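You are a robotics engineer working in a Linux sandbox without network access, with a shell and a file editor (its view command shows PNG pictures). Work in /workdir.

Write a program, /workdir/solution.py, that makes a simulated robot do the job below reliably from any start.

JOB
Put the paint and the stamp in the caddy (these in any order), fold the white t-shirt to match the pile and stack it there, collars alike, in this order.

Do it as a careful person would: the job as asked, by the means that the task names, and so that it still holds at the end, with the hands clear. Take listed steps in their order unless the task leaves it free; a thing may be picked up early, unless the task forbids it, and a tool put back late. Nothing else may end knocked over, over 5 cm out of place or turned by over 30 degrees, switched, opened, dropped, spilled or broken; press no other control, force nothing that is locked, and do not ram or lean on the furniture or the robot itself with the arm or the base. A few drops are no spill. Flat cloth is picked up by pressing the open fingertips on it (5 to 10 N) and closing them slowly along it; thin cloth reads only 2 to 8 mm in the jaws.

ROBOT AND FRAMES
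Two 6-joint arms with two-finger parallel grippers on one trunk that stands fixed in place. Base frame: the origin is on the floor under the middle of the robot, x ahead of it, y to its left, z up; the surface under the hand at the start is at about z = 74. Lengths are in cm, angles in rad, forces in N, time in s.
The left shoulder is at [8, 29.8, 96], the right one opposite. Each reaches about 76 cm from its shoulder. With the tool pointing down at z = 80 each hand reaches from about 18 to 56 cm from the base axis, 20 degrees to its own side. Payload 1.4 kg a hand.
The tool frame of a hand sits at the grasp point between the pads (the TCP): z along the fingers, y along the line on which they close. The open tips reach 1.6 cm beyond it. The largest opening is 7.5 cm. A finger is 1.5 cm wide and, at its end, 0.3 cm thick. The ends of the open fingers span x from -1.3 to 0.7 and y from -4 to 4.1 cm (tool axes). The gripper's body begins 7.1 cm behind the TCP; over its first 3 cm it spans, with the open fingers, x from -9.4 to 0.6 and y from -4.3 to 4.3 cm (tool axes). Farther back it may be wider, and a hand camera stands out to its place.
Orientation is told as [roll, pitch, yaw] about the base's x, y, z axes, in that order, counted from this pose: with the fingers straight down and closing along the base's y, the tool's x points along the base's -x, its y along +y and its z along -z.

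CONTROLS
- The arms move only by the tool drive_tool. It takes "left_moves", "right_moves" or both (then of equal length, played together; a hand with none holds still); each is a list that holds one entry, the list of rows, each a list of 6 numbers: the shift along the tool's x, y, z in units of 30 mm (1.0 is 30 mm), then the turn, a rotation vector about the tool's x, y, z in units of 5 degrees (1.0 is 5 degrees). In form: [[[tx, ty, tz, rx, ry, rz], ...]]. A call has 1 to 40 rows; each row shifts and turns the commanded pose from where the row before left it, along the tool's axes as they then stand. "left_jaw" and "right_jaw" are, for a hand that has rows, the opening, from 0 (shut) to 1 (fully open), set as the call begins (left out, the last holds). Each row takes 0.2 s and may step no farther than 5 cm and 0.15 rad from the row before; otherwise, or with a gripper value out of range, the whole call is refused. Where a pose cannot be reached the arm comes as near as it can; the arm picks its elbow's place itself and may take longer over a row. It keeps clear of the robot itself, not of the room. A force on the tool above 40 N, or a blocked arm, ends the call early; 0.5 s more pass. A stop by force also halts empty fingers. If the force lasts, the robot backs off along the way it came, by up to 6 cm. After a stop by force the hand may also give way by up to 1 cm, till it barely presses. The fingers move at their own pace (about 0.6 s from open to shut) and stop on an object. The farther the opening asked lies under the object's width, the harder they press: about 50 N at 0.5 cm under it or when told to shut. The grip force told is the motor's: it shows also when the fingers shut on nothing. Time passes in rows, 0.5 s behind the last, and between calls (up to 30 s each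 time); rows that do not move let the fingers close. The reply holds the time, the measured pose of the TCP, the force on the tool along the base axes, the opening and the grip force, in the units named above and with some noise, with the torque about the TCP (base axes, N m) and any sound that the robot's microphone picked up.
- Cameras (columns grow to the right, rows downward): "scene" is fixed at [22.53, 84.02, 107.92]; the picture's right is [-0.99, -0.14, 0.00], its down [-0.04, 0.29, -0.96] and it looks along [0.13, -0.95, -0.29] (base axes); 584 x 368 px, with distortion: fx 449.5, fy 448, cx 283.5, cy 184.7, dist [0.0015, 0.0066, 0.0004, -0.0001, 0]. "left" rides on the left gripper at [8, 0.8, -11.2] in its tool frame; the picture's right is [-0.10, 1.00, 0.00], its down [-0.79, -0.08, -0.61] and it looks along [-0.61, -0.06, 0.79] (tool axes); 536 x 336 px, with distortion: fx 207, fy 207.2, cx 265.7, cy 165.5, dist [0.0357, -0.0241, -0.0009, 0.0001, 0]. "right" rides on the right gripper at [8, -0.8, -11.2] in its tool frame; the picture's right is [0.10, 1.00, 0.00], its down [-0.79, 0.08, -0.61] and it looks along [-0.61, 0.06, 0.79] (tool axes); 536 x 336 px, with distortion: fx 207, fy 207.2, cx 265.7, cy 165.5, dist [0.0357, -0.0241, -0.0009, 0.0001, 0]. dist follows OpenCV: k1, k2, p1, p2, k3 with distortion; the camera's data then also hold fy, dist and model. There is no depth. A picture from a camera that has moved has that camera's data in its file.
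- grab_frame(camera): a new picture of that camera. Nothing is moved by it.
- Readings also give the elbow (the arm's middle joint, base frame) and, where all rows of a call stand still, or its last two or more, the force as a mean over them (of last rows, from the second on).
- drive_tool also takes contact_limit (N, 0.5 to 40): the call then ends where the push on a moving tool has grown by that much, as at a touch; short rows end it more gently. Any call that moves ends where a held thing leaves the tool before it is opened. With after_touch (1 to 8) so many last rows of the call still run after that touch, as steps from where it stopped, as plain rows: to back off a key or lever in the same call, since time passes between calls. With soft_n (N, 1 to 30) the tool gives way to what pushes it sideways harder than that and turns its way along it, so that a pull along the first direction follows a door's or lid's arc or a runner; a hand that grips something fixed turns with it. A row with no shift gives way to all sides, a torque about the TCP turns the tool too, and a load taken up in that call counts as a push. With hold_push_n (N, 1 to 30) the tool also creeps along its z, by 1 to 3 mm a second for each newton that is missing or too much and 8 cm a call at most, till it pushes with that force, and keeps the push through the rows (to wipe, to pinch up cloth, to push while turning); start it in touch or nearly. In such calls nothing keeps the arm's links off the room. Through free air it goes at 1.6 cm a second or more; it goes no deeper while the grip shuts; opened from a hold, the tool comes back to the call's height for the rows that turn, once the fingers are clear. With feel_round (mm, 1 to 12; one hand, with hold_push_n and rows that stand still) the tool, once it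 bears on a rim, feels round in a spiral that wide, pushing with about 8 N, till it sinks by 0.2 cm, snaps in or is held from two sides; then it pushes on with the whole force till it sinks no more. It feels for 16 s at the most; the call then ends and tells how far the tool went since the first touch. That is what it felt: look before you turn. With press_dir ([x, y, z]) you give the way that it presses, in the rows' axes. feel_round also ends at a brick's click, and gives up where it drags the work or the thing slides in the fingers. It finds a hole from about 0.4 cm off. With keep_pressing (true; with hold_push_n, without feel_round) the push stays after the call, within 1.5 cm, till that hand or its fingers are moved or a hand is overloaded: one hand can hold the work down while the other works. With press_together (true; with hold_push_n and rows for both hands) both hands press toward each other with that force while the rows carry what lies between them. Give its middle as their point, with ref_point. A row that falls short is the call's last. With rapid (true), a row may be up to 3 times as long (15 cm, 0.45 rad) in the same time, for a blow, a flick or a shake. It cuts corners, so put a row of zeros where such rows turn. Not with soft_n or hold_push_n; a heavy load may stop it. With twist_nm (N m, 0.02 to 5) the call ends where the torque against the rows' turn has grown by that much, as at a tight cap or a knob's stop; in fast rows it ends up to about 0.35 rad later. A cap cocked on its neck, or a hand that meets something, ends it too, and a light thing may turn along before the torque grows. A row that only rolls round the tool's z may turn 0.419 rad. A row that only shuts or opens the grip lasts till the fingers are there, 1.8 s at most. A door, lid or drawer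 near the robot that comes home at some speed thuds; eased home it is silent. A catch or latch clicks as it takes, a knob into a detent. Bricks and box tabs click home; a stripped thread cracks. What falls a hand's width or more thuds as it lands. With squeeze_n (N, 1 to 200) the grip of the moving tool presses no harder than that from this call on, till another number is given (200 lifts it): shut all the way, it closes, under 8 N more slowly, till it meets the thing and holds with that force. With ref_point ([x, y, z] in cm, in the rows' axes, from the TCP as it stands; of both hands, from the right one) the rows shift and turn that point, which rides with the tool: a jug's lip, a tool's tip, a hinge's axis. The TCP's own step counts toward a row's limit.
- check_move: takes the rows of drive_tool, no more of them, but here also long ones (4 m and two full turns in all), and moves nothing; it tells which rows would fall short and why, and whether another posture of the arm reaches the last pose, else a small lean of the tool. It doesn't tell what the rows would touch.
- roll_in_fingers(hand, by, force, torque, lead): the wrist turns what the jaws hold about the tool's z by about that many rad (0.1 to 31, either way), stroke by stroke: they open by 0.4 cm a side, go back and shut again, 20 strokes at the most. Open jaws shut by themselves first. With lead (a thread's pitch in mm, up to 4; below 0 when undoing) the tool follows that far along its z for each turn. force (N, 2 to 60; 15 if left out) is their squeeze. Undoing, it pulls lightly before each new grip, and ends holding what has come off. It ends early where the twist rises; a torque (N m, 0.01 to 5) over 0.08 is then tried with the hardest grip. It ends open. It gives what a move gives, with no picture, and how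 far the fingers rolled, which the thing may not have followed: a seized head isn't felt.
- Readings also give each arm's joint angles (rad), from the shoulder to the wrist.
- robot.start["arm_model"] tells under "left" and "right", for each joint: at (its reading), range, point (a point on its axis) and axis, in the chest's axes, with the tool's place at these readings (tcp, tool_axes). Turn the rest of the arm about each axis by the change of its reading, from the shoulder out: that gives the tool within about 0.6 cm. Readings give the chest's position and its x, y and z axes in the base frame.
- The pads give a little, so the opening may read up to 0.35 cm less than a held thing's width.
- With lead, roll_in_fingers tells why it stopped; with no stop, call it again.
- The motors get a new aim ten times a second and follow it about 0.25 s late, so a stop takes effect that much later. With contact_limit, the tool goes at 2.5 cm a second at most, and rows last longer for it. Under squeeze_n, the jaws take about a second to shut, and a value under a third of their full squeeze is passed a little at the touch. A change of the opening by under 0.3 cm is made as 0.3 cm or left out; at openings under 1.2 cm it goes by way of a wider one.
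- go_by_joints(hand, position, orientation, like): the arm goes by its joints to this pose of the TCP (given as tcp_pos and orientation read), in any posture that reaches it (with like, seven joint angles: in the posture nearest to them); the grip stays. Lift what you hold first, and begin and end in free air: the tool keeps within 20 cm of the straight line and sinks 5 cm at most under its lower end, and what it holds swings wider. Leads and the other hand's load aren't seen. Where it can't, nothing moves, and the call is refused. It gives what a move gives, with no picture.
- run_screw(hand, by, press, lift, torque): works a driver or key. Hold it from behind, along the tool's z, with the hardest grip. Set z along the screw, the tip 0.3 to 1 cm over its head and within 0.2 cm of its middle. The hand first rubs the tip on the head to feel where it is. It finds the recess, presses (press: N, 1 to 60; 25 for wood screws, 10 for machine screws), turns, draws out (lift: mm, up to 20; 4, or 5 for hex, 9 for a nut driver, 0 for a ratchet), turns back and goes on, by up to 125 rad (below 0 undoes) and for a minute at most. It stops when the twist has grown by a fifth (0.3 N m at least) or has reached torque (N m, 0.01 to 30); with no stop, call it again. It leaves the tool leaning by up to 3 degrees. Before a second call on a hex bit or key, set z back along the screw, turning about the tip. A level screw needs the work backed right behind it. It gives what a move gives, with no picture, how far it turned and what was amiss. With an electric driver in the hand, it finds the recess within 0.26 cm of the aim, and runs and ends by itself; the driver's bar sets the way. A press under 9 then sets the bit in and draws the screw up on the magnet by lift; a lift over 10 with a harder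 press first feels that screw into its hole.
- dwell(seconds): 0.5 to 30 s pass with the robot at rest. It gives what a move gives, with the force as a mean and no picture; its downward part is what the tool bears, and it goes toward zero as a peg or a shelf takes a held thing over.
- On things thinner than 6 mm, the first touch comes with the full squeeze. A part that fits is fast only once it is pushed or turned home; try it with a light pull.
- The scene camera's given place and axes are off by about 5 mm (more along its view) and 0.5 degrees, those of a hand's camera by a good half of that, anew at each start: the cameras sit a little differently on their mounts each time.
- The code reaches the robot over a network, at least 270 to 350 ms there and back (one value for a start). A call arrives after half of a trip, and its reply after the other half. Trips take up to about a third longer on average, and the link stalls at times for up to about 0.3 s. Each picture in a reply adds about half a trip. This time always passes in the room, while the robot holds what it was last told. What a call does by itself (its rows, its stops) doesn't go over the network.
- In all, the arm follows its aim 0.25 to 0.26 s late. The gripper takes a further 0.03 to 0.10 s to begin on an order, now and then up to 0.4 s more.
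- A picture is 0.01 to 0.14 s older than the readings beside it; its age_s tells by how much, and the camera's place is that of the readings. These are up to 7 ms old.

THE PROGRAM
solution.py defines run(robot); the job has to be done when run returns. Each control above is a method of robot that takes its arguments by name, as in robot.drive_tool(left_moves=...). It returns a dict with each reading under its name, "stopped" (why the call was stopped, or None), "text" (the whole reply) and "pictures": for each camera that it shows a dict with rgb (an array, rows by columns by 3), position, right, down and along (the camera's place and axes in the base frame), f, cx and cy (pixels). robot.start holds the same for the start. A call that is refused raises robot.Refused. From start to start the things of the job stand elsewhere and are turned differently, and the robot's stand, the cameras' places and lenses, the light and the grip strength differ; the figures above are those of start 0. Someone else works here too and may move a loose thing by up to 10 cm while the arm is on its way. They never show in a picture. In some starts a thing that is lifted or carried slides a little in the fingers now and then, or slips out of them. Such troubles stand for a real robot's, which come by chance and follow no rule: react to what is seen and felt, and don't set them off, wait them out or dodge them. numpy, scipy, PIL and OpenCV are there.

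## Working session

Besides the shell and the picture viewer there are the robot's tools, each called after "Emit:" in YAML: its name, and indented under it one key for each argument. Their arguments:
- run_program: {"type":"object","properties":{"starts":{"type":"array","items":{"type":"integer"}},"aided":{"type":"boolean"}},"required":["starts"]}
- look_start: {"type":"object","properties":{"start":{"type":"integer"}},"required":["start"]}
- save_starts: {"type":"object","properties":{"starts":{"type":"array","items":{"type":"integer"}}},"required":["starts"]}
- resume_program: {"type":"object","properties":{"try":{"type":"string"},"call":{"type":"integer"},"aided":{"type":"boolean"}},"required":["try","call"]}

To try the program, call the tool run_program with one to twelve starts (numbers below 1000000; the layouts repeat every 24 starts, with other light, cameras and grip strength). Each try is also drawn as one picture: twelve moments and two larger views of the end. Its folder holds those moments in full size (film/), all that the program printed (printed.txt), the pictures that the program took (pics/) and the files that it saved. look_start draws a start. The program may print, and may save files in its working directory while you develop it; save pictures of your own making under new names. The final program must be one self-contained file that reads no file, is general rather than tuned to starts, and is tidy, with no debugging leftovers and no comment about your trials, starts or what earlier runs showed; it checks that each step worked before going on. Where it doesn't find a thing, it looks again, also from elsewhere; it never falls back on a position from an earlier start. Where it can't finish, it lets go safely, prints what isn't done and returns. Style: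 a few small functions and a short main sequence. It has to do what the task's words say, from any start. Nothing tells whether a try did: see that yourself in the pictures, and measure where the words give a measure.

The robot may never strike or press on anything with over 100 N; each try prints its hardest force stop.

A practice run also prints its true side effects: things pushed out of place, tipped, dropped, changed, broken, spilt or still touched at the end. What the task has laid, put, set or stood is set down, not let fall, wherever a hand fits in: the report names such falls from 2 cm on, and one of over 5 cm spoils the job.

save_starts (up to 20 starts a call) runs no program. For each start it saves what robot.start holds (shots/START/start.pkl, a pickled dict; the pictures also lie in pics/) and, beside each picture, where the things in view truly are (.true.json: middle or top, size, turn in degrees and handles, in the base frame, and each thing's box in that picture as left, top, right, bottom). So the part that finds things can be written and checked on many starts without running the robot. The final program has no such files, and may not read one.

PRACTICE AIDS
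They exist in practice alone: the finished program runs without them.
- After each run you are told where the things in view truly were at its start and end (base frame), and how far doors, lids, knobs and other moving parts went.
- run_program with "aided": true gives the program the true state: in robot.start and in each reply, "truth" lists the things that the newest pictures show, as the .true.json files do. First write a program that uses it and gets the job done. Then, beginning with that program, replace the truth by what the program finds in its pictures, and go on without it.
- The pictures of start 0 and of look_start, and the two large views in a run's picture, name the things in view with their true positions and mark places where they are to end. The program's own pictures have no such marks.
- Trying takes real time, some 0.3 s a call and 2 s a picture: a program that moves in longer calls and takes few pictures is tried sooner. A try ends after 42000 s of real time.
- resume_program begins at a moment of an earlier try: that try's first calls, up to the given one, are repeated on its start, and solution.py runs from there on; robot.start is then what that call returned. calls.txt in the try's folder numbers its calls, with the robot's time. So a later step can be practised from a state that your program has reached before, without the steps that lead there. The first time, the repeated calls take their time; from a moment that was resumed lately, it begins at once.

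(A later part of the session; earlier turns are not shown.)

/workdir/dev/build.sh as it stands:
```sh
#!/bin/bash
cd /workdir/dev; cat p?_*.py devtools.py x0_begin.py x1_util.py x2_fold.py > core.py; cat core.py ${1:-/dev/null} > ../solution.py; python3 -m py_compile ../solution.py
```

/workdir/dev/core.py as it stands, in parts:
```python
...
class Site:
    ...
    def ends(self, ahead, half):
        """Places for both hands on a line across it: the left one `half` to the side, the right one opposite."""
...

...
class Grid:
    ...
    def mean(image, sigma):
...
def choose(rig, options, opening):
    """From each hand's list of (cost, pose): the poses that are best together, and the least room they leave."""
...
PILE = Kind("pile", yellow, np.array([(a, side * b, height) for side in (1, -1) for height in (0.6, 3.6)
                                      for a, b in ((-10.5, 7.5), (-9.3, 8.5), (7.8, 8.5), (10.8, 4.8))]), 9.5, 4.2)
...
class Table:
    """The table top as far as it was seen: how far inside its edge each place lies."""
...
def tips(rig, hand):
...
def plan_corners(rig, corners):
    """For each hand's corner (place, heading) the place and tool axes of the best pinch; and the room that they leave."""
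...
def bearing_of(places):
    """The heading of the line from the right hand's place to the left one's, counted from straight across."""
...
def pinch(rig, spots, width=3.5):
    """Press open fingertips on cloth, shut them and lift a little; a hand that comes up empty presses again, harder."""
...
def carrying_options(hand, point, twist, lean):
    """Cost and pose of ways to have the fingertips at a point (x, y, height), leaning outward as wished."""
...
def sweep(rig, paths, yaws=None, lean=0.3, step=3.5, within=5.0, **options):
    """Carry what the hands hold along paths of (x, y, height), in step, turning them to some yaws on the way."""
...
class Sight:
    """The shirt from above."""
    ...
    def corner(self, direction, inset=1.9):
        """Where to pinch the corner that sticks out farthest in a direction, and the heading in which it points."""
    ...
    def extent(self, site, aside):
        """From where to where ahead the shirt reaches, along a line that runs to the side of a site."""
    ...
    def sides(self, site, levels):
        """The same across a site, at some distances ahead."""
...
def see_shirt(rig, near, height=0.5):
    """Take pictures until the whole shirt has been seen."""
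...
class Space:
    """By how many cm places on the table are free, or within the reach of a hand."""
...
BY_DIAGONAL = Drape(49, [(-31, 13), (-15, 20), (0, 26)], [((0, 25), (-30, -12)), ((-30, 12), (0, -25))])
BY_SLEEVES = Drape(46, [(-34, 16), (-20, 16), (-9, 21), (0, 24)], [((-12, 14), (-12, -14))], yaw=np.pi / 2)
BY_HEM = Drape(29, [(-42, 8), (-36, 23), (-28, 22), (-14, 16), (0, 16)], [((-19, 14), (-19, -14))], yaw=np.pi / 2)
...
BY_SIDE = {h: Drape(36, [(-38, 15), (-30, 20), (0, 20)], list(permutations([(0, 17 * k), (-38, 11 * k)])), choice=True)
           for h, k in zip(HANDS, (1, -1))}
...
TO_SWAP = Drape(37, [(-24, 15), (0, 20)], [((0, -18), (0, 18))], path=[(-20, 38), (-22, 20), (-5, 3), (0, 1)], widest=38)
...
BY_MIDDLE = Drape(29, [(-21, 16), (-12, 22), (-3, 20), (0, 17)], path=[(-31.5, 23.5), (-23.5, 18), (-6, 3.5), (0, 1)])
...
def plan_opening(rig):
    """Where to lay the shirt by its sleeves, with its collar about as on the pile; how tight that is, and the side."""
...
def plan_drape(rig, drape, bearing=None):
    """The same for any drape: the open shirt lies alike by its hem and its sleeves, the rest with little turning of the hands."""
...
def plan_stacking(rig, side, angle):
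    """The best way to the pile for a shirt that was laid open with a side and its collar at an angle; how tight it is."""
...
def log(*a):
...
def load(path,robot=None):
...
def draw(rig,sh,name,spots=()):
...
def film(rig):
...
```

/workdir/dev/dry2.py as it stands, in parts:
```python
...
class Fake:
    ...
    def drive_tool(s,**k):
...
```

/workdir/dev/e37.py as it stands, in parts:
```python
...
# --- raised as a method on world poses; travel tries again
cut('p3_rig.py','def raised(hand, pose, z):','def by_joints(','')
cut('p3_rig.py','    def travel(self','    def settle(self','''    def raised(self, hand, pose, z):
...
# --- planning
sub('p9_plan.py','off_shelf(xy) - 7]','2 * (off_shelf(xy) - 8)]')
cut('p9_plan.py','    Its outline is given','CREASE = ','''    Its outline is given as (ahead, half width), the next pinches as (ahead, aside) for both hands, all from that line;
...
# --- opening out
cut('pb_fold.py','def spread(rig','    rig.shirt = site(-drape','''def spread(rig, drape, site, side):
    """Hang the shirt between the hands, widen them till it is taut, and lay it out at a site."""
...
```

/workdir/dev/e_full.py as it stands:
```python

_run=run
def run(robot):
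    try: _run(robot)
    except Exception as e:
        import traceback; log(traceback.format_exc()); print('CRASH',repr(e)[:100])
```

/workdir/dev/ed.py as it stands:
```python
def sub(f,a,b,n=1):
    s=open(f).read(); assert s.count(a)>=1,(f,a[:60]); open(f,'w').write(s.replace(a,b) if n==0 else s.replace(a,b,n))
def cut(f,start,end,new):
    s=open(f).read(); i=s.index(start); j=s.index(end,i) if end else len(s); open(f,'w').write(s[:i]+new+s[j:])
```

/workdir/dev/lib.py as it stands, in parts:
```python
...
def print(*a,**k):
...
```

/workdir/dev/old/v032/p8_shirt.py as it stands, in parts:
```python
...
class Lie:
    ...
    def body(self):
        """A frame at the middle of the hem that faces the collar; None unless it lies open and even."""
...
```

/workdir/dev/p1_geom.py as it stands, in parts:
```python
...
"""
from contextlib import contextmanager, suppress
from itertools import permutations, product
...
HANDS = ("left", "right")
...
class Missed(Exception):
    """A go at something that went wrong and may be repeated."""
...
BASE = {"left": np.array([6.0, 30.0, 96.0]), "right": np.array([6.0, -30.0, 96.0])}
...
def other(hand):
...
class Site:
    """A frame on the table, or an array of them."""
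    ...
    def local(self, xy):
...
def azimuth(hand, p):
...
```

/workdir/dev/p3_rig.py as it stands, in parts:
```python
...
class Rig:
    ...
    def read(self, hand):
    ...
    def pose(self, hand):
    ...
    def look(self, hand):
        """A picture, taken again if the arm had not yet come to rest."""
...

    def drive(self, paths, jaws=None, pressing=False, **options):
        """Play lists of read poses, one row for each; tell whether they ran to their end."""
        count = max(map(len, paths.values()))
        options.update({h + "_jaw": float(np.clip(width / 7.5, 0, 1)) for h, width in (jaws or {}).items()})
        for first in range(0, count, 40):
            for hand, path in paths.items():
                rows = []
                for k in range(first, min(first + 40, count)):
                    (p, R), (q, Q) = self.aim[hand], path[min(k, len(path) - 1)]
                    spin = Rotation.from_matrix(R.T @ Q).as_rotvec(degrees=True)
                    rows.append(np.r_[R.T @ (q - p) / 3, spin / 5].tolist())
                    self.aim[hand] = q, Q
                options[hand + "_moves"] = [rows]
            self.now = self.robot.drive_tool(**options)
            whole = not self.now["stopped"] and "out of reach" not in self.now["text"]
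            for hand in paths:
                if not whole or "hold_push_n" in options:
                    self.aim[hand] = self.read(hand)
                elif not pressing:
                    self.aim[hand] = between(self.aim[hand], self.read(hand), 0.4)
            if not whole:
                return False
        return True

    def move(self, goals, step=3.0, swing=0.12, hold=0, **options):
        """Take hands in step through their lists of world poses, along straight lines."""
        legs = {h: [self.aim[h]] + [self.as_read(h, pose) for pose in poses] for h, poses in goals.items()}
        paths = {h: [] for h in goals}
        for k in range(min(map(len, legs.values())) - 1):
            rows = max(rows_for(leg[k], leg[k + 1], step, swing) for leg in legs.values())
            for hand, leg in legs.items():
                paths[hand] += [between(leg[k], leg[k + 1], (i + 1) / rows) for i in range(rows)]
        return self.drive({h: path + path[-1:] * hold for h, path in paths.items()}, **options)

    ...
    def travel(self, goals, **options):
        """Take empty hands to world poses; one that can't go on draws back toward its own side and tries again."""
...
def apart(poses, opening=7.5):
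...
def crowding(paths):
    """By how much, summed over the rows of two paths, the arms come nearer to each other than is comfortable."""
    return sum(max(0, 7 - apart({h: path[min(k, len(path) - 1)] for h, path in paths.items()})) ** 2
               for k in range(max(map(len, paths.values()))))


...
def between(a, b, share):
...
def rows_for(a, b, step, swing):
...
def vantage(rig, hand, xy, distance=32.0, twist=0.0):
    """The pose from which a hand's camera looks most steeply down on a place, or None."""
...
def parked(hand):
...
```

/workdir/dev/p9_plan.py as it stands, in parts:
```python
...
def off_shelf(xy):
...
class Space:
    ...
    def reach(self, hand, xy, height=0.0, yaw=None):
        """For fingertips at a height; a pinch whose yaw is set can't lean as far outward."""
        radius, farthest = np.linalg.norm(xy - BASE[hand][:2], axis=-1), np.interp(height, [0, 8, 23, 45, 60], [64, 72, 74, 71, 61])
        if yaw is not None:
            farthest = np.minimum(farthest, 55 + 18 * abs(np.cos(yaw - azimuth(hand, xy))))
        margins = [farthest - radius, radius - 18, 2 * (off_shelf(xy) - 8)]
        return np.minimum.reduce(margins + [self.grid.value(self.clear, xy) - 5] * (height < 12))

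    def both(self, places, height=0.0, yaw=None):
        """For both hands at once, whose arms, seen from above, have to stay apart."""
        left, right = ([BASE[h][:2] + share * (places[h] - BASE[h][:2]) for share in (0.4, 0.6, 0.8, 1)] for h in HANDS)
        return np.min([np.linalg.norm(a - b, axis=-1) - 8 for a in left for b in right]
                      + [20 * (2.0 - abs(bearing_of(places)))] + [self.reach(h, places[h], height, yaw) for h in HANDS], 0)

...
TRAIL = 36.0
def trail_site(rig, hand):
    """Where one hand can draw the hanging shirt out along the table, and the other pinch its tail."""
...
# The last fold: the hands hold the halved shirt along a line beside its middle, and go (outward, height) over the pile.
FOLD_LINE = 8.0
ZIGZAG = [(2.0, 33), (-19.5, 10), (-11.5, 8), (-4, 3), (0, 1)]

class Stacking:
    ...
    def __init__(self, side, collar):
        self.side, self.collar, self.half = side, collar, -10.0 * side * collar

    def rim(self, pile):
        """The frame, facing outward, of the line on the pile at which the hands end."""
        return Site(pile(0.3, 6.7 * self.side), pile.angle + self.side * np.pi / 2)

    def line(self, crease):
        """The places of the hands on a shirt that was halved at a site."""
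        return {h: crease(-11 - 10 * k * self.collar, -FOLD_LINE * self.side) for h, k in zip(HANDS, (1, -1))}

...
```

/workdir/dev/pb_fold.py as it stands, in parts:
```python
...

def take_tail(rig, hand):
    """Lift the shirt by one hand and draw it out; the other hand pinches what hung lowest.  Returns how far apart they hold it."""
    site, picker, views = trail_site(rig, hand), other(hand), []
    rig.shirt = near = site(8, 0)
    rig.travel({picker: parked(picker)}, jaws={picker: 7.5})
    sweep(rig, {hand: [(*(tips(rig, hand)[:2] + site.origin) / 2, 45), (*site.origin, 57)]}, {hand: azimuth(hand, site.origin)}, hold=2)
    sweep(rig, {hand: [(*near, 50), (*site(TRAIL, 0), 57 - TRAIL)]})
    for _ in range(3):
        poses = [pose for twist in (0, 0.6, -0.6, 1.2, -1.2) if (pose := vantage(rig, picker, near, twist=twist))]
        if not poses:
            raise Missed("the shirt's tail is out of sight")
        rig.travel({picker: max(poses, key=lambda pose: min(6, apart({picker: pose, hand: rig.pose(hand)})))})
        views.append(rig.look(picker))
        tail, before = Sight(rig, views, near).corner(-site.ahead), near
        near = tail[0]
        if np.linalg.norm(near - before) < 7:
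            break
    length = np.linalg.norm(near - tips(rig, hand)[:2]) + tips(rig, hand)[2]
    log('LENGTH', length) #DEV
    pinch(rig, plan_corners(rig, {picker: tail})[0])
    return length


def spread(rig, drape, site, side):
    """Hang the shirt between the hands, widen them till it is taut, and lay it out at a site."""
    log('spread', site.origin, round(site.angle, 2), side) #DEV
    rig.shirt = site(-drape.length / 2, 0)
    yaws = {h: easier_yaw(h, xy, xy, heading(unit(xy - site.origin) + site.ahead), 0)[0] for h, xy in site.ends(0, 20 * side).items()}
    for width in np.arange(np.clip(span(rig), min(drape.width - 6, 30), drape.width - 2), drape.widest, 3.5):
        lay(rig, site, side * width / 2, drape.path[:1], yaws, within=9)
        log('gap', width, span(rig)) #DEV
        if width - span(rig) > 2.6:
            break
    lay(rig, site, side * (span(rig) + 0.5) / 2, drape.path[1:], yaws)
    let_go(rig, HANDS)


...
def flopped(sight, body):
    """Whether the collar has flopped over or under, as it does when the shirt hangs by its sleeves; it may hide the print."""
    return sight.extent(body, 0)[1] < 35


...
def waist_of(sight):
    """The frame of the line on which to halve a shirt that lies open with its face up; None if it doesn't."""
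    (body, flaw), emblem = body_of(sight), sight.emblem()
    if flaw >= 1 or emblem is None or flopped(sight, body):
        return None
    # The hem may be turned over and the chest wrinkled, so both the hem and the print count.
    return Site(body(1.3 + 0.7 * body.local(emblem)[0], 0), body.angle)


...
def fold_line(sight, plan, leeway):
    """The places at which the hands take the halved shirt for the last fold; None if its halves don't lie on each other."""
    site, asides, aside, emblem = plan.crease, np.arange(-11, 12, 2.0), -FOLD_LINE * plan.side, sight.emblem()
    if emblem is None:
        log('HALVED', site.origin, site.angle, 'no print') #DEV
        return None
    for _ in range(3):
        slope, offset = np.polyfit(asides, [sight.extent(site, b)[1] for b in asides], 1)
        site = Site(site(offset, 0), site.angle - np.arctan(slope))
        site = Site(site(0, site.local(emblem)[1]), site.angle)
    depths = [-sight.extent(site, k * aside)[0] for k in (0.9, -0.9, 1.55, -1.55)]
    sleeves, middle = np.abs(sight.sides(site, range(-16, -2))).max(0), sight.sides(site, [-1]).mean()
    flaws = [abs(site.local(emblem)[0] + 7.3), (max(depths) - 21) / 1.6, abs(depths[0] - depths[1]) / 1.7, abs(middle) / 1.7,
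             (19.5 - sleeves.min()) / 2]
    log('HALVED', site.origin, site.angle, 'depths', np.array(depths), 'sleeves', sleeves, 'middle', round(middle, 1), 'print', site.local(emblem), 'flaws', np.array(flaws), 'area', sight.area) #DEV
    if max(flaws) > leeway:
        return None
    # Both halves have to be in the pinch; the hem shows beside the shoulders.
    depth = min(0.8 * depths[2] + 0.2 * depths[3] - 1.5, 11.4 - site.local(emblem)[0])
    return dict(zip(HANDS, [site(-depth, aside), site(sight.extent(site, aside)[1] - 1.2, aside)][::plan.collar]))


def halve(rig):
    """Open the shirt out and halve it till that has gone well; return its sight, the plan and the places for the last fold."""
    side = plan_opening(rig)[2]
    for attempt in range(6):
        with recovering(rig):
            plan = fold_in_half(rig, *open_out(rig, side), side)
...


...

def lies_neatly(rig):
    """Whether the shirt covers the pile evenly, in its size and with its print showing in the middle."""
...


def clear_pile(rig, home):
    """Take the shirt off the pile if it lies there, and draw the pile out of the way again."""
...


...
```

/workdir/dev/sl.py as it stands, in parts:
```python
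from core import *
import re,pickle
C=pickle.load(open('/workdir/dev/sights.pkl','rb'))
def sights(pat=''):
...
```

```bash
cd /workdir/dev; mkdir -p old/v037b; cp p?_*.py old/v037b/; python3 - <<'E'
from ed import *
sub('p1_geom.py','from contextlib import','import re\nfrom contextlib import')
cut('p3_rig.py','    def drive(self, paths','    def move(self, goals','''    def play(self, paths, **options):
        """One call of the robot, with a row for each read pose."""
        for hand, path in paths.items():
            rows = [np.r_[R.T @ (q - p) / 3, Rotation.from_matrix(R.T @ Q).as_rotvec(degrees=True) / 5].tolist()
                    for (p, R), (q, Q) in zip([self.aim[hand]] + path, path)]
            options[hand + "_moves"], self.aim[hand] = [rows], path[-1]
        self.now = self.robot.drive_tool(**options)

    def drive(self, paths, jaws=None, pressing=False, **options):
        """Play lists of read poses; tell whether they ran to their end.  A row that an arm nearly reaches is passed over."""
        count = max(map(len, paths.values()))
        paths = {h: path + path[-1:] * (count - len(path)) for h, path in paths.items()}
        options.update({h + "_jaw": float(np.clip(width / 7.5, 0, 1)) for h, width in (jaws or {}).items()})
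        for _ in range(count // 40 + 7):
            self.play({h: path[:40] for h, path in paths.items()}, **options)
            whole = not self.now["stopped"] and "out of reach" not in self.now["text"]
            for hand in paths:
                if not whole:
                    self.aim[hand] = self.read(hand)
                elif not pressing:
                    self.aim[hand] = between(self.aim[hand], self.read(hand), 0.4)
            near = re.search(r"\\(row (\\d+):[^)]*short by [0-2]\\.", self.now["text"])
            paths = {h: path[int(near[1]) if near else 40:] for h, path in paths.items()}
            if self.now["stopped"] or not (whole or near) or not all(paths.values()):
                return whole
            rows = max(rows_for(self.aim[h], path[0], 4.8, 0.145) for h, path in paths.items())
            paths = {h: [between(self.aim[h], path[0], i / rows) for i in range(1, rows)] + path for h, path in paths.items()}
        return False

''')
sub('p3_rig.py','''    return sum(max(0, 7 - apart({h: path[min(k, len(path) - 1)] for h, path in paths.items()})) ** 2
''','''    return sum(max(0, 7 - apart({h: path[min(k, len(path) - 1)] for h, path in paths.items()})) ** 4
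''')
sub('p9_plan.py','''        margins = [farthest - radius, radius - 18, 2 * (off_shelf(xy) - 8)]
''','''        wrist = xy + (BASE[hand][:2] - xy) * (0.5 * np.maximum(1 - 47 / radius, 0))[..., None]
        margins = [farthest - radius, radius - 18, 2 * (off_shelf(wrist) - 8)]
''')
sub('p9_plan.py','''                      + [20 * (2.0 - abs(bearing_of(places)))] + [''','''                      + [20 * (2.0 - abs(bearing_of(places))), (places["left"] - places["right"])[..., 1] + 12]
                      + [''')
sub('p9_plan.py','''FOLD_LINE = 8.0
ZIGZAG = [(2.0, 33), (-19.5, 10), (-11.5, 8), (-4, 3), (0, 1)]''','''FOLD_LINE = 7.0
ZIGZAG = [(3.0, 32), (-18.5, 9.3), (-11, 7.5), (-4, 3), (0, 1)]''')
sub('p9_plan.py','side, collar, -10.0 * side * collar','side, collar, -9.0 * side * collar')
sub('p9_plan.py','pile(0.3, 6.7 * self.side)','pile(-2.0, 5.7 * self.side)')
sub('p9_plan.py','crease(-11 - 10 * k * self.collar,','crease(-10 - 9 * k * self.collar,')
cut('pb_fold.py','def take_tail(','def spread(','''def find_tail(rig, hand, site):
    """Where to pinch the end of the shirt that a hand has drawn out from a site; None if it doesn't lie clear of that hand."""
    picker, views, near = other(hand), [], site(8, 0)
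    for _ in range(3):
        poses = [pose for twist in (0, 0.6, -0.6, 1.2, -1.2) if (pose := vantage(rig, picker, near, twist=twist))]
        if not poses:
            return None
        rig.travel({picker: max(poses, key=lambda pose: min(6, apart({picker: pose, hand: rig.pose(hand)})))})
        views.append(rig.look(picker))
        sight, before = Sight(rig, views, near), near
        if not sight.area:
            return None
        near, yaw = sight.corner(-site.ahead)
        if (tips(rig, hand)[:2] - near) @ site.ahead < 11:
            return None
        if np.linalg.norm(near - before) < 7:
            break
    return near, yaw


def take_tail(rig, hand):
    """Lift the shirt by one hand and draw it out; the other hand pinches what hung lowest.  Returns how far apart they hold it."""
    site, picker = trail_site(rig, hand), other(hand)
    rig.shirt = site(8, 0)
    for top, run in ((57, TRAIL), (37, 32)):
        rig.travel({picker: parked(picker)}, jaws={picker: 7.5})
        sweep(rig, {hand: [(*(tips(rig, hand)[:2] + site.origin) / 2, top - 12), (*site.origin, top)]},
              {hand: azimuth(hand, site.origin)}, hold=2)
        sweep(rig, {hand: [(*site(8, 0), top - 7), (*site(run, 0), top - run)]})
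        tail = find_tail(rig, hand, site)
        if tail:
            length = np.linalg.norm(tail[0] - tips(rig, hand)[:2]) + tips(rig, hand)[2]
            log('LENGTH', length, top) #DEV
            pinch(rig, plan_corners(rig, {picker: tail})[0])
            return length
    raise Missed("the shirt's tail was not found")


''')
sub('pb_fold.py','''    return sight.extent(body, 0)[1] < 35
''','''    emblem = sight.emblem()
    return sight.extent(body, 0)[1] < (35 if emblem is None else max(35, body.local(emblem)[0] + 10.8))
''')
sub('pb_fold.py','''    # The hem may be turned over and the chest wrinkled, so both the hem and the print count.
    return Site(body(1.3 + 0.7 * body.local(emblem)[0], 0), body.angle)''','''    # The hem may be turned over, so the collar and the print count.
    return Site(body((sight.extent(body, 0)[1] + body.local(emblem)[0]) / 2 - 14.9, 0), body.angle)''')
cut('pb_fold.py','    depths = [-sight.extent(site, k * aside)','def halve(','''    chest, depths = -site.local(emblem)[0], np.array([-sight.extent(site, b * plan.side)[0] for b in (-7.2, 7.2, -12.4, 12.4)])
    sleeves, middle = np.abs(sight.sides(site, range(-17, -2))).max(0), sight.sides(site, [-1]).mean()
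    flaws = [abs(chest - 8.7) / 1.3, (depths.max() - chest - 13.3) / 1.6, (chest + 13.3 - depths[:2].min()) / 1.7, abs(middle) / 1.7,
             (19.5 - sleeves.min()) / 2]
    log('HALVED', site.origin, site.angle, 'depths', np.array(depths), 'sleeves', sleeves, 'middle', round(middle, 1), 'print', site.local(emblem), 'flaws', np.array(flaws), 'area', sight.area) #DEV
    if max(flaws) > leeway:
        return None
    # Both halves have to be in the pinch; the longer the chest's half, the shorter the hem's, which is hidden.
    depth = min(18.9 - abs(chest - 7.5), depths[2] - 1.2)
    return dict(zip(HANDS, [site(-depth, aside), site(sight.extent(site, aside)[1] - 1.2, aside)][::plan.collar]))


''')
cut('pb_fold.py','def lies_neatly(','def clear_pile(','''def edges_of(sight, site):
    """From where to where ahead a packet reaches, and by how much anything sticks out beyond that."""
    edges = np.median([sight.extent(site, b) for b in range(-6, 7, 2)], 0)
    return edges, np.abs(np.percentile(site.local(sight.cells)[:, 0], (0.2, 99.8)) - edges).max()


def lies_neatly(rig):
    """Whether the shirt covers the pile evenly, in its size and with its print showing in the middle."""
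    pile = rig.things[PILE].site
    sight = see_shirt(rig, pile.origin, PILE.height + 2)
    low = Sight(rig, sight.views, pile.origin, PILE.height + 0.5)
    if min(sight.area, low.area) < 250 or sight.emblem() is None:
        log('PACKET no print', sight.area); draw(rig, sight, f'k{rig.robot.n}') #DEV
        return False
    edges, beyond = zip(edges_of(low, pile), edges_of(sight, Site(pile.origin, pile.angle + np.pi / 2)))
    emblem, size = pile.local(sight.emblem()) - np.mean(edges, 1), np.array([[22.6], [18.7]])
    log('PACKET', np.ravel(edges), 'size', np.diff(edges).ravel(), 'out', np.array(beyond), 'print', emblem, 'area', sight.area, 'pile', pile.origin, pile.angle); draw(rig, sight, f'k{rig.robot.n}'); film(rig) #DEV
    return (np.abs(np.diff(edges) - size).max() < 2.4 and np.abs(np.abs(edges) - size / 2).max() < 2.4 and max(beyond) < 1.6
            and abs(emblem[1]) < 2.3 and emblem[0] < 0.5)


''')
E
./build.sh e_full.py; python3 t50.py; grep -n "hold_push_n" p*.py
```

```text
037_start98/o600 0.024619067789966056 1.4564240252087073 [(array([26.52, -6.86, 79.43]), array([-0.26, -0.38, -0.89])), (array([56.63, 11.51, 78.94]), array([ 0.3 ,  0.68, -0.67]))]
   21183 [12.81  8.09  4.26  3.03  1.93  3.17  2.31 -0.3  -1.52 -2.07 -0.88  1.7 ] -2.0702674066897244
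   169032 [-3.6  -3.41 -2.58 -1.26 -2.53 -1.64  1.18  4.75  6.31  4.62  3.07  1.7 ] -5.574123455897645
   18521 [17.1  13.33 10.29  7.77  5.66  4.68  3.45  0.62 -1.52 -2.07 -0.88  1.7 ] -2.0702674066897244
None [(array([44., -2.]), np.float64(4.71)), np.float64(3.37), 1]
0 [(array([44., -2.]), np.float64(4.71)), np.float64(4.11), 1]
1 [(array([44.,  2.]), np.float64(1.57)), np.float64(3.48), 1]
-1 [(array([44., -2.]), np.float64(4.71)), np.float64(3.47), 1]
037_start102/o177 0.10845685277365476 5.5712154565362875 [(array([25.65, -6.45, 78.94]), array([ 0.33, -0.67, -0.67])), (array([57.82, 10.16, 78.94]), array([ 0.51,  0.55, -0.67]))]
   6226 [ 8.21  5.88  6.08  7.23  5.4   4.26  2.96  2.19  0.17 -0.27  2.53  5.55] -0.2657168263916492
   55959 [0.39 2.04 3.65 4.57 5.01 6.68 9.16 8.62 7.74 7.41 6.7  5.55] -2.997588047958766
   6322 [14.09 12.17  8.44  5.47  4.29  3.82  2.96  2.19  0.17 -0.27  2.53  5.55] -0.2657168263916492
None [(array([44.,  2.]), np.float64(1.57)), np.float64(3.37), 1]
0 [(array([44.,  2.]), np.float64(1.57)), np.float64(4.11), 1]
1 [(array([44.,  2.]), np.float64(1.57)), np.float64(3.47), 1]
-1 [(array([44., -2.]), np.float64(4.71)), np.float64(3.47), 1]
037_start167/o249 0.021205785260725564 4.797171414671416 [(array([58.85, -9.52, 78.94]), array([ 0.64, -0.38, -0.67])), (array([25.47,  5.96, 78.94]), array([ 0.23,  0.71, -0.67]))]
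   10965 [10.72  8.1   4.79  3.66  2.79  2.15  1.55  0.23 -1.12  0.29  2.2   4.17] -1.117352589376654
   10969 [11.43  7.52  4.71  3.66  2.79  2.15  1.55  0.23 -1.12  0.29  2.2   4.17] -1.117352589376654
   38174 [-0.31 -1.1   3.2   6.27  5.71  5.59  7.05  9.48  8.85  7.62  6.16  4.17] -2.5523497128155967
None [(array([44.,  2.]), np.float64(1.57)), np.float64(4.2), 1]
0 [(array([44.,  2.]), np.float64(1.57)), np.float64(4.94), 1]
1 [(array([44.,  2.]), np.float64(1.57)), np.float64(4.3), 1]
-1 [(array([44., -2.]), np.float64(4.71)), np.float64(4.32), 1]/workdir/dev/core.py:1318: RuntimeWarning: divide by zero encountered in divide
  wrist = xy + (BASE[hand][:2] - xy) * (0.5 * np.maximum(1 - 47 / radius, 0))[..., None]
```

```bash
cd /workdir/dev; python3 - <<'E'
from ed import *
sub('p9_plan.py','(0.5 * np.maximum(1 - 47 / radius, 0))[..., None]','(0.5 - 23.5 / np.maximum(radius, 47))[..., None]')
E
./build.sh e_full.py; cat t20.py; sed -n 128,152p ../runs/037_start103/log.txt | cut -c1-200; grep -E "^(LIE|   hold|   tight|spread|PLAN|HALVED|MISSED|PACKET)" ../runs/037_start117/log.txt | cut -c1-170
```

```text
from core import *
import core,sys,time
from t19 import pic,S
from multiprocessing import Pool
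class R: truth=None
def one(n):
    L=[]; core.log=lambda *a:L.append(a); rig,heap=S[n]; t0=time.time(); caddy=rig.things[CADDY]; home=rig.things[PILE]; rig.robot=R
    st=rig.note(berth(caddy,Thing(STAMP,[0,0,0]),[])); pa=rig.note(berth(caddy,Thing(PAINT,[0,0,0]),[st])); rig.obstacles.pop('shirt',0); rig.heap=heap[::20]
    im,px,poly=pic(rig); poly(heap[::20],(200,200,200))
    park=parking(rig); poly(park.hull(),(160,130,0)); msg=f'{n} {L[-1][1]} {time.time()-t0:.0f}s'
    if park is not caddy:
        with rig.minding(heap[::20],6): room,hand,poses=plan_caddy(rig,park)
        with rig.ignoring('caddy'): msg+=f' {hand} room {room:.2f} start {rig.room(hand,poses[0],2.6):.2f} tilt {np.arccos(-poses[0][1][2,2]):.1f} twist {twist_of(hand,poses[0]):.1f}'
        cv2.polylines(im,[np.array([px(p[0]) for p in poses])],False,(160,130,0))
        rig.note(park); st=rig.note(berth(park,Thing(STAMP,[0,0,0]),[])); pa=rig.note(berth(park,Thing(PAINT,[0,0,0]),[st]))
        msg+=f' back {plan_caddy(rig,caddy)[0]:.2f}'
    t,used=workplace(rig); X,side,plan,tx,D,td,W,tw,Hm,th,SL,tl,SR,tr=rig.dev2
    poly(BY_SLEEVES.covers(X),(0,160,0),2); poly(BY_MIDDLE.covers(plan.crease),(0,0,0),2); poly(BY_DIAGONAL.covers(D),(200,150,255)); poly(BY_HEM.covers(Hm),(0,0,255)); poly(BY_SIDE['left'].covers(SL),(255,200,150)); poly(BY_SIDE['right'].covers(SR),(255,50,0)); poly(plan.pile.hull(),(0,180,200))
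    with rig.minding(BY_MIDDLE.covers(plan.crease),3): room,hand,poses=plan_slide(rig,home,plan.pile,[(0,0,k*np.pi/6) for k in range(12)],4.2,0,['pile'])
    cv2.polylines(im,[np.array([px(p[0]) for p in poses])],False,(0,180,200))
    msg+=f' | all {t:.1f} X {tx:.1f} {plan.dev[:3]} D {td:.1f} W {tw:.1f} H {th:.1f} side {tl:.1f} {tr:.1f} crease {plan.crease.origin} {plan.crease.angle:.1f} drag {hand} {room:.2f}'
    cv2.putText(im,f'{n}',(5,42),0,.8,(0,0,255),2); return im[20:-25],msg
if __name__=='__main__':
    with Pool(2) as p: Q=p.map(one,[int(a) for a in sys.argv[1:]] or range(24))
    for im,m in Q: print(m.replace('np.float64','').replace('array',''))
    T=[r[0] for r in Q]
    cv2.imwrite('v.png',cv2.resize(np.vstack([np.hstack(T[i:i+6]) for i in range(0,len(T),6)]),None,fx=.7,fy=.7,interpolation=cv2.INTER_AREA))
#168 t=348.0 w=1909 n_out/lay_by_diagonal/spread/let_go/grip | l [61.18 -2.51 76.99] F[-2.6, 1.7, 0.6] o3.54 g0.1 | r [ 61.22 -45.02  76.98] F[-0.5, -0.1, 0.5] o3.54 g0.1
#169 t=349.6 w=1932 n_out/lay_by_diagonal/spread/let_go/move | l [61.43 -2.66 84.36] F[9.6, -4.6, -0.6] o3.54 g0.0 | r [ 61.29 -44.91  84.51] F[-1.9, 0.6, -0.3] o3.54 g0.2
#170 t=353.9 w=1945 lve/open_out/find_shirt/see_shirt/travel | l [25.69 43.66 99.71] F[2.3, 0.6, 1.4] o3.54 g0.0 | r [ 45.51 -24.14  92.07] F[3.3, -0.1, 1.2] o7.51 g0.0
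#172 t=356.1 w=1949 lve/open_out/find_shirt/see_shirt/travel | l [25.52 43.57 99.83] F[0.8, 0.3, -0.6] o3.54 g0.1 | r [ 51.57 -34.21  96.14] F[-6.2, 0.3, -2.9] o7.51 g0.1
#174 t=359.2 w=1954 lve/open_out/find_shirt/see_shirt/travel | l [25.42 43.6  99.88] F[0.1, 0.4, -0.5] o3.54 g0.2 | r [53.06 -9.5  94.99] F[-3.4, -1.5, -0.9] o7.51 g0.0
LIE 1 area 745.625 face True flaw 4.24 cuffs False waist None
TRUTH o175 [[40.6, -15.3, 74.2], [61.0, -0.3, 74.2], [41.8, -16.0, 76.0], [54.4, -40.4, 75.7]] [53.9, -37.6, 74.6] 0.48 78.8 area 745.625 {}
   hold [] [ 42.77 -15.46] [ 54.59 -41.33] 0.13
   tight 17.7
#176 t=366.2 w=1963 out/lay_by_corners/pinch/press_on/travel | l [ 41.5  -15.28  79.31] F[2.6, -5.5, 0.1] o3.54 g0.0 | r [ 54.27 -41.92  79.26] F[0.8, -0.1, 0.8] o3.51 g0.2
#177 t=367.3 w=1967 n_out/lay_by_corners/pinch/press_on/move | l [ 41.63 -15.46  78.11] F[-3.8, 5.5, 0.8] o3.54 g0.0 | r [ 54.49 -41.96  78.05] F[-1.7, 0.8, 0.2] o3.51 g0.1
#178 t=369.3 w=1991 e/open_out/lay_by_corners/pinch/press_on | l [ 41.68 -15.29  75.75] F[0.3, -2.4, 8.0] o3.54 g0.0 | r [ 54.38 -41.85  75.95] F[-7.1, 2.2, 7.3] o3.51 g0.1
#179 t=375.2 w=2105 halve/open_out/lay_by_corners/pinch/grip | l [ 41.96 -14.92  75.72] F[-0.8, -0.6, 6.9] o0.55 g6.3 | r [ 54.22 -41.94  75.96] F[-2.6, 0.8, 6.0] o0.61 g6.0
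#180 t=377.0 w=2141 halve/open_out/lay_by_corners/pinch/move | l [ 41.81 -14.93  77.26] F[-1.2, 2.6, -0.7] o0.35 g51.9 | r [ 54.07 -41.84  77.32] F[-2.6, 1.3, -1.5] o0.58 g5.1
spread [ 40. -38.] 4.36 -1
#181 t=383.3 w=2276 lay_by_corners/spread/lay/sweep/move | l [ 40.92   8.89 117.26] F[4.0, -2.7, 2.9] o0.32 g52.2 | r [ 66.65  -1.81 116.18] F[-8.7, -3.1, -3.2] o0.35 g52.1
gap 30.0 28.375475929587306
#182 t=384.5 w=2303 lay_by_corners/spread/lay/sweep/move | l [ 39.62   9.79 117.71] F[5.3, -2.2, 3.9] o0.32 g52.1 | r [ 68.    -1.51 116.27] F[-0.9, 0.9, 2.0] o0.35 g51.8
gap 33.5 31.05926279650734
#183 t=385.8 w=2328 lay_by_corners/spread/lay/sweep/move | l [ 38.52   9.96 118.04] F[5.1, -1.1, 3.1] o0.32 g52.0 | r [ 69.28  -1.37 116.47] F[0.5, 2.2, 2.2] o0.35 g52.5
gap 37.0 33.29821284807741
   stop -0.10084118005674796 5.552661143217581 [ 26.36 -26.8   78.62] [ 56.38 -38.63  78.33]
   stop -0.2 5.423331746277937 [ 24.31 -30.83  76.15] [ 55.31 -43.38  76.62]
#184 t=391.1 w=2448 lay_by_corners/spread/lay/sweep/move | l [ 27.82 -26.83  79.69] F[1.1, 3.1, -1.4] o0.32 g52.4 | r [ 55.57 -38.22  77.83] F[0.9, -0.6, -0.7] o0.32 g52.1 left hand out of reach, appr
MISSED the left hand fell short
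LIE 0 area 324.0 face False flaw inf cuffs False waist None
spread [ 62. -26.] 0.0 1
LIE 1 area 800.625 face True flaw 4.58 cuffs False waist None
   hold [] [ 40.75 -30.7 ] [ 61.55 -45.71] 0.03
   tight 18.3
spread [ 40. -38.] 4.36 -1
MISSED the left hand fell short
LIE 2 area 1340.125 face True flaw 4.18 cuffs False waist None
   hold ['BY_SLEEVES'] [63.95 -0.22] [ 31.27 -29.74] 0.1
   tight 5.6
spread [ 68. -18.] 0.17 1
LIE 3 area 907.875 face False flaw 2.76 cuffs False waist None
   hold ['BY_SLEEVES'] [ 41.91 -14.71] [ 71.62 -41.92] 0.12
   tight 5.6
spread [ 68. -18.] 0.17 1
LIE 4 area 1062.5625 face False flaw 0.71 cuffs False waist None
   hold ['BY_HEM'] [ 37.76 -10.35] [ 44.27 -37.14] 0.22
   tight 4.9
spread [ 28. -34.] 3.49 -1
LIE 5 area 1355.625 face True flaw 0.52 cuffs False waist (array([ 46.56, -27.55]), np.float64(0.32), np.float64(6.871837022600708))
PLAN side 1 held 1 collar -1 pile [ 56. -30.] crease [36. -2.] 2.443460952792061 [  7.9   8.5   0.2 114.  275. ]
HALVED [35.71 -1.67] 2.372495715822213 depths [20.88 20.48 19.21 18.45] sleeves [21.61 19.04] middle -0.7 print [-7.36  0.  ] flaws [ 0.06 -0.07  0.24  0.43  0.23] area 7
PACKET [-9.94  9.61 -9.72  7.85] size [19.55 17.57] out [0.85 0.22 0.02 1.66] print [-2.13 -0.13] area 349.375 fill 1.017202981815875 pile [ 55.55 -31.46] 5.5506468792843
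LIE 0 area 304.125 face True flaw 12.4 cuffs False waist None
MISSED the right hand fell short
LIE 1 area 306.625 face True flaw 10.51 cuffs False waist None
spread [ 62. -26.] 0.0 1
LIE 2 area 721.125 face False flaw 4.67 cuffs False waist None
   hold ['BY_SLEEVES'] [ 44.33 -17.26] [ 60.82 -47.26] 0.16
   tight 6.1
spread [ 68. -18.] 0.17 1
LIE 3 area 1219.6875 face False flaw 2.04 cuffs False waist None
   hold ['BY_SLEEVES'] [ 44.63 -38.36] [ 75.26 -35.63] -0.85
   hold ['TO_SWAP'] [ 75.26 -35.63] [ 44.63 -38.36] -2.07
   hold ['BY_HEM'] [40.09 -8.75] [66.68  0.42] 0.09
   tight 4.9
spread [ 28. -34.] 3.49 -1
LIE 4 area 1249.375 face True flaw 3.69 cuffs False waist None
   hold ['BY_SLEEVES'] [41.35  3.04] [ 59.47 -40.12] 0.11
   tight 6.1
MISSED a pinch is empty
LIE 5 area 1180.25 face True flaw 0.85 cuffs False waist (array([ 44.73, -26.92]), np.float64(0.39), np.float64(8.77472110714347))
PLAN side 1 held -1 collar -1 pile [ 38. -38.] crease [ 44. -10.] 3.141592653589793 [ 6.4  8.  -0.4 94.  30. ]
HALVED [38.31  1.01] 2.3767374575629923 depths [34.3  31.57 31.02 27.61] sleeves [20.3   9.05] middle 7.7 print [-16.31  -0.  ] flaws [9.01 8.31 1.6  4.51 5.22] area 828.
LIE 0 area 828.75 face True flaw 2.48 cuffs True waist None
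   hold ['BY_SLEEVES'] [47.31  7.73] [ 55.62 -28.54] 0.39
   tight 6.1
MISSED a pinch is empty
LIE 1 area 828.1875 face True flaw 2.47 cuffs True waist None
```

```bash
cd /workdir/dev; time python3 t20.py 3 5 7 21 22 2 10 16
```

```text
3 [((58.3), ([60.94, -6.85])), ((32.1), ([64., 24.])), ((30.6), ([ 48., -66.]))] 14s right room 0.15 start -0.11 tilt 0.6 twist -1.1 back 0.15 | all 28.0 X 4.3 [4.9 3.9 2.6] D 2.0 W 5.5 H 5.3 side 6.0 14.2 crease [38.  4.] 2.4 drag right 0.29
5 [((65.2), ([ 50.45, -20.54])), ((35.0), ([64., 26.])), ((31.6), ([ 46., -68.]))] 14s right room 0.12 start -0.12 tilt 0.6 twist -1.0 back 0.46 | all 29.5 X 3.5 [6.5 4.  1. ] D 2.0 W 5.5 H 5.3 side 6.0 14.2 crease [38.  4.] 2.4 drag right 0.27
7 [((55.8), ([ 65.74, -27.8 ])), ((239.3), ([64., 20.])), ((40.4), ([ 42., -72.]))] 14s right room 0.11 start -0.11 tilt 0.6 twist 0.9 back 0.11 | all 38.3 X 6.3 [5.  6.9 1. ] D 3.2 W 6.8 H 6.0 side 9.4 19.5 crease [ 44. -10.] 3.1 drag right 0.14
21 [((83.1), ([ 58.93, -25.86])), ((190.5), ([64., 20.])), ((45.8), ([ 40., -74.]))] 14s right room 0.42 start -0.07 tilt 0.3 twist 0.8 back 0.34 | all 43.5 X 5.7 [8.3 7.7 0.2] D 3.6 W 7.3 H 6.2 side 8.7 20.8 crease [38. -2.] 2.4 drag right 0.21
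22 [((60.8), ([42.21, -7.1 ])), ((34.8), ([64., 26.])), ((33.3), ([ 50., -64.]))] 14s right room 0.01 start -0.10 tilt 0.3 twist -1.3 back 0.25 | all 29.2 X 3.2 [6.4 4.3 1.4] D 2.0 W 5.5 H 5.3 side 6.0 14.0 crease [38.  4.] 2.4 drag right 0.26
2 [((21.8), ([42.45, 23.51])), ((14.7), ([58., 50.])), ((65.6), ([ 30., -70.]))] 14s left room 0.24 start -0.08 tilt 0.3 twist 0.1 back 0.19 | all 12.7 X 1.0 [3.9 1.7 3.6] D 0.3 W 3.4 H 1.2 side 4.2 3.4 crease [30. 18.] 3.3 drag right 0.72
10 [((21.3), ([54.01, 16.88])), ((13.1), ([56., 50.])), ((162.4), ([ 60., -44.]))] 13s left room 0.13 start -0.08 tilt 0.5 twist -0.7 back 0.13 | all 11.4 X 0.6 [3.6 0.9 3.4] D 0.3 W 3.4 H 1.1 side 3.8 3.4 crease [32. 16.] 3.3 drag right 0.64
16 [((15.2), ([37.48, 33.78])), ((12.7), ([52., 54.])), ((153.8), ([ 26., -70.]))] 13s left room 0.37 start -0.08 tilt 0.3 twist 0.0 back 0.29 | all 11.4 X 0.6 [3.7 1.2 5.3] D 0.3 W 3.4 H 1.1 side 3.7 3.4 crease [30. 18.] 3.3 drag right 0.77Traceback (most recent call last):
  File "/workdir/dev/t20.py", line 27, in <module>
    cv2.imwrite('v.png',cv2.resize(np.vstack([np.hstack(T[i:i+6]) for i in range(0,len(T),6)]),None,fx=.7,fy=.7,interpolation=cv2.INTER_AREA))
                                   ~~~~~~~~~^^^^^^^^^^^^^^^^^^^^^^^^^^^^^^^^^^^^^^^^^^^^^^^^^^
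    return _nx.concatenate(arrs, 0, dtype=dtype, casting=casting)
           ~~~~~~~~~~~~~~~^^^^^^^^^^^^^^^^^^^^^^^^^^^^^^^^^^^^^^^
ValueError: all the input array dimensions except for the concatenation axis must match exactly, but along dimension 1, the array at index 0 has size 2790 and the array at index 1 has size 930

real	1m31.382s
user	2m50.758s
sys	0m9.909s
```

View /workdir/dev/v.png

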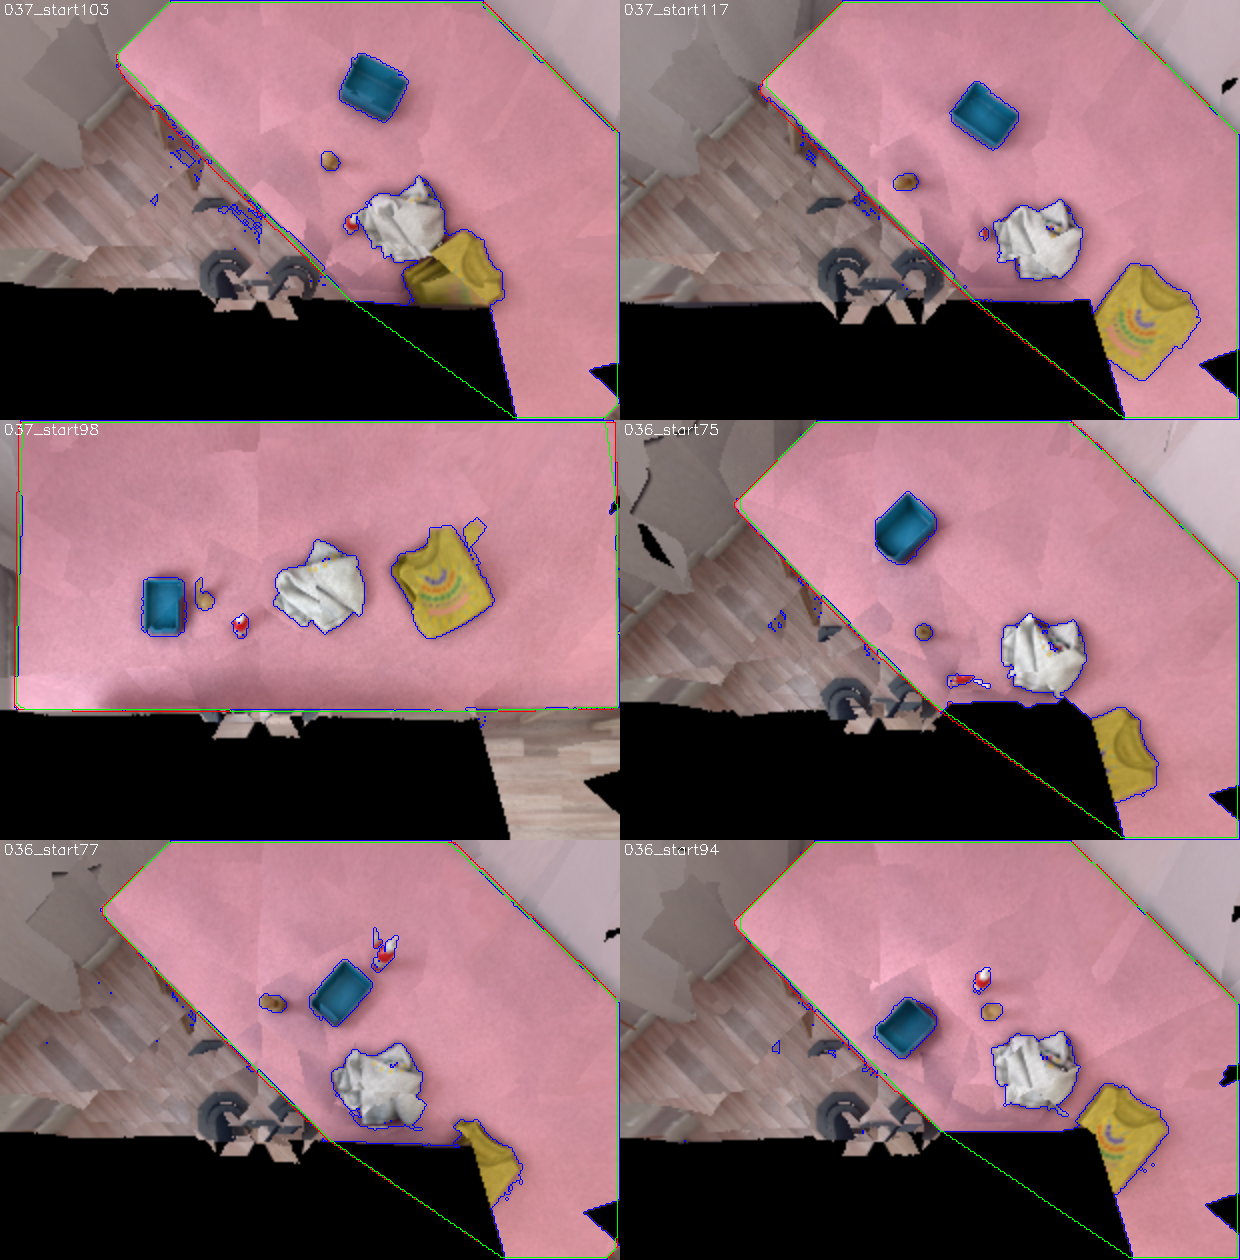

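```bash
cd /workdir/dev; cat > t52.py <<'E'
from core import *
for f in ('037_start103/o175','037_start117/o173','037_start98/o184'):
    rig,views,t=load('/workdir/runs/'+f+'.pkl'); V=[]
    import glob
    for g in sorted(glob.glob('/workdir/runs/'+f.split('/')[0]+'/v/*.pkl'))[:19]:
        v=load(g); v.rig=rig; V.append(v)
    rig.table=Table(V); sp=Space(rig); print(f)
    for name,d in (('diag',BY_DIAGONAL),('sleeves',BY_SLEEVES),('hem',BY_HEM),('swap',TO_SWAP),('sideL',BY_SIDE['left']),('sideR',BY_SIDE['right'])):
        s,tight,side=plan_drape(rig,d); half=side*(d.width-3)/2
        rooms=[choose(rig,{h:carrying_options(h,[*xy,z],0,0.3) for h,xy in s.ends(a,half).items()},2.0)[1] for a,z in d.path]
        print('  ',name,s.origin,round(s.angle,2),side,round(tight,1),np.array(d.margins(sp,s,side)).round(1),'rooms',np.array(rooms))
    p,t=plan_stacking(rig,1,plan_opening(rig)[0].angle); print('  stack',p.side,p.collar,p.pile.xy,p.crease.origin,p.crease.angle,p.dev,np.array(BY_MIDDLE.margins(sp,p.crease,-1)).round(1))
E
python3 t52.py
```

```text
037_start103/o175
   diag [ 62. -26.] 0.0 1 3.6 [ 2.  -0.3  4.6  7.3  9.8 12.5 15.4 18.9  1.4 -0.   4.2] rooms [0.19 0.25 0.12 0.17]
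   sleeves [ 68. -18.] 0.17 1 6.5 [ 1.2 -2.8  1.7  5.9  9.5 11.  13.  14.4  1.5  4. ] rooms [0.22 0.12 0.15 0.13]
   hem [ 30. -32.] 3.49 -1 6.1 [-3.7  0.3 17.3 10.4  8.7  8.8  5.4  1.9 10.3  7.7] rooms [-0.04  0.11  0.23  0.1 ]
   swap [46. -6.] 1.92 1 7.3 [-1.2 -2.4 16.3 16.4 15.   9.6  4.2 -1.3 20.  -0.3] rooms [-0.06  0.11  0.1   0.1 ]
   sideL [ 32. -32.] 3.49 -1 9.9 [-2.2  2.8 16.7 12.9  9.4  6.3  2.8 -0.7 12.  -1.8 -3. ] rooms [0.14 0.13 0.41 0.14]
   sideR [ 70. -16.] 0.17 1 20.9 [-0.9 -3.2  0.1  0.8  5.2  9.9 14.5 13.1 -1.1 -5.5 -3. ] rooms [0.12 0.21 0.11 0.09]
  stack -1 -1 [ 40. -40.] [ 46. -10.] 3.141592653589793 [ 4.7  8.4 -0.  94.  30. ] [-2.  16.6 15.9 10.3  5.   2.7  0.8 -1.8 12. ]
037_start117/o173
   diag [ 62. -26.] 0.0 1 3.8 [ 2.  -0.3  3.9  6.6  9.3 11.8 14.7 18.4  0.7 -0.   4.2] rooms [0.13 0.34 0.18 0.14]
   sleeves [ 68. -20.] 0.17 1 6.1 [ 1.2 -3.2  2.4  6.6 10.6 11.7 13.7 14.4  2.4  2.8] rooms [0.16 0.17 0.1  0.12]
   hem [ 30. -34.] 3.49 -1 6.2 [-3.7 -0.3 17.3 11.1  9.8  9.5  6.1  2.6 10.3  6.2] rooms [0.11 0.1  0.13 0.1 ]
   swap [46. -6.] 1.92 1 7.9 [-1.2 -2.4 21.2 19.2 14.3  8.9  3.5 -2.  22.6 -0.3] rooms [-0.05  0.1   0.11  0.1 ]
   sideL [ 30. -32.] 3.32 -1 9.0 [-2.5  4.9 19.5 17.  12.6  7.9  3.2 -1.5 14.1  1.  -3. ] rooms [0.12 0.27 0.41 0.2 ]
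   sideR [ 70. -16.] 0.17 1 22.2 [-0.9 -3.2 -0.9 -0.2  4.6  9.2 13.9 13.1 -1.7 -5.5 -3. ] rooms [0.18 0.1  0.12 0.09]
  stack 1 -1 [ 58. -30.] [38. -2.] 2.443460952792061 [  7.9  10.8   0.3 105.  335. ] [-3.4  9.4 20.2 15.2 10.2  5.5  0.9 -4.1 19.7]
037_start98/o184
   diag [30.  0.] 3.14 -1 0.3 [11.1  6.6 20.3 16.  13.4 14.1 15.1  9.  22.5  6.5  6.5] rooms [0.27 0.16 0.39 0.13]
   sleeves [66.  0.] 0.0 1 0.9 [ 3.2  3.6 14.  19.7 16.1 12.3 12.4 16.8  8.  10.1] rooms [0.12 0.28 0.1  0.12]
   hem [26.  0.] 3.14 -1 1.2 [ 0.6  4.  21.5 10.8 11.7 18.4 14.   5.  15.5 14.9] rooms [0.17 0.28 0.17 0.09]
   swap [44. -2.] 4.71 1 3.4 [-0.2 -0.9 11.   9.9  8.8  7.6  6.5  6.  14.   1.4] rooms [0.11 0.1  0.1  0.11]
   sideL [ 24. -10.] 3.14 -1 4.1 [ 5.6 -0.  10.9  2.   4.6  8.6 11.2  3.  17.3  0.  -0. ] rooms [0.17 0.18 0.14 0.14]
   sideR [24. 10.] 3.14 -1 3.4 [ 5.6 -0.  18.6 12.5 15.1 19.4 11.2  3.  21.5 -0.  -0. ] rooms [0.17 0.17 0.11 0.11]
  stack -1 1 [ 42. -18.] [30. 18.] 3.316125578789226 [  3.7   1.6   3.2   7.  279. ] [ 4.3  3.6  7.9 10.8 14.5 14.9 10.5  6.1  7.9]
```

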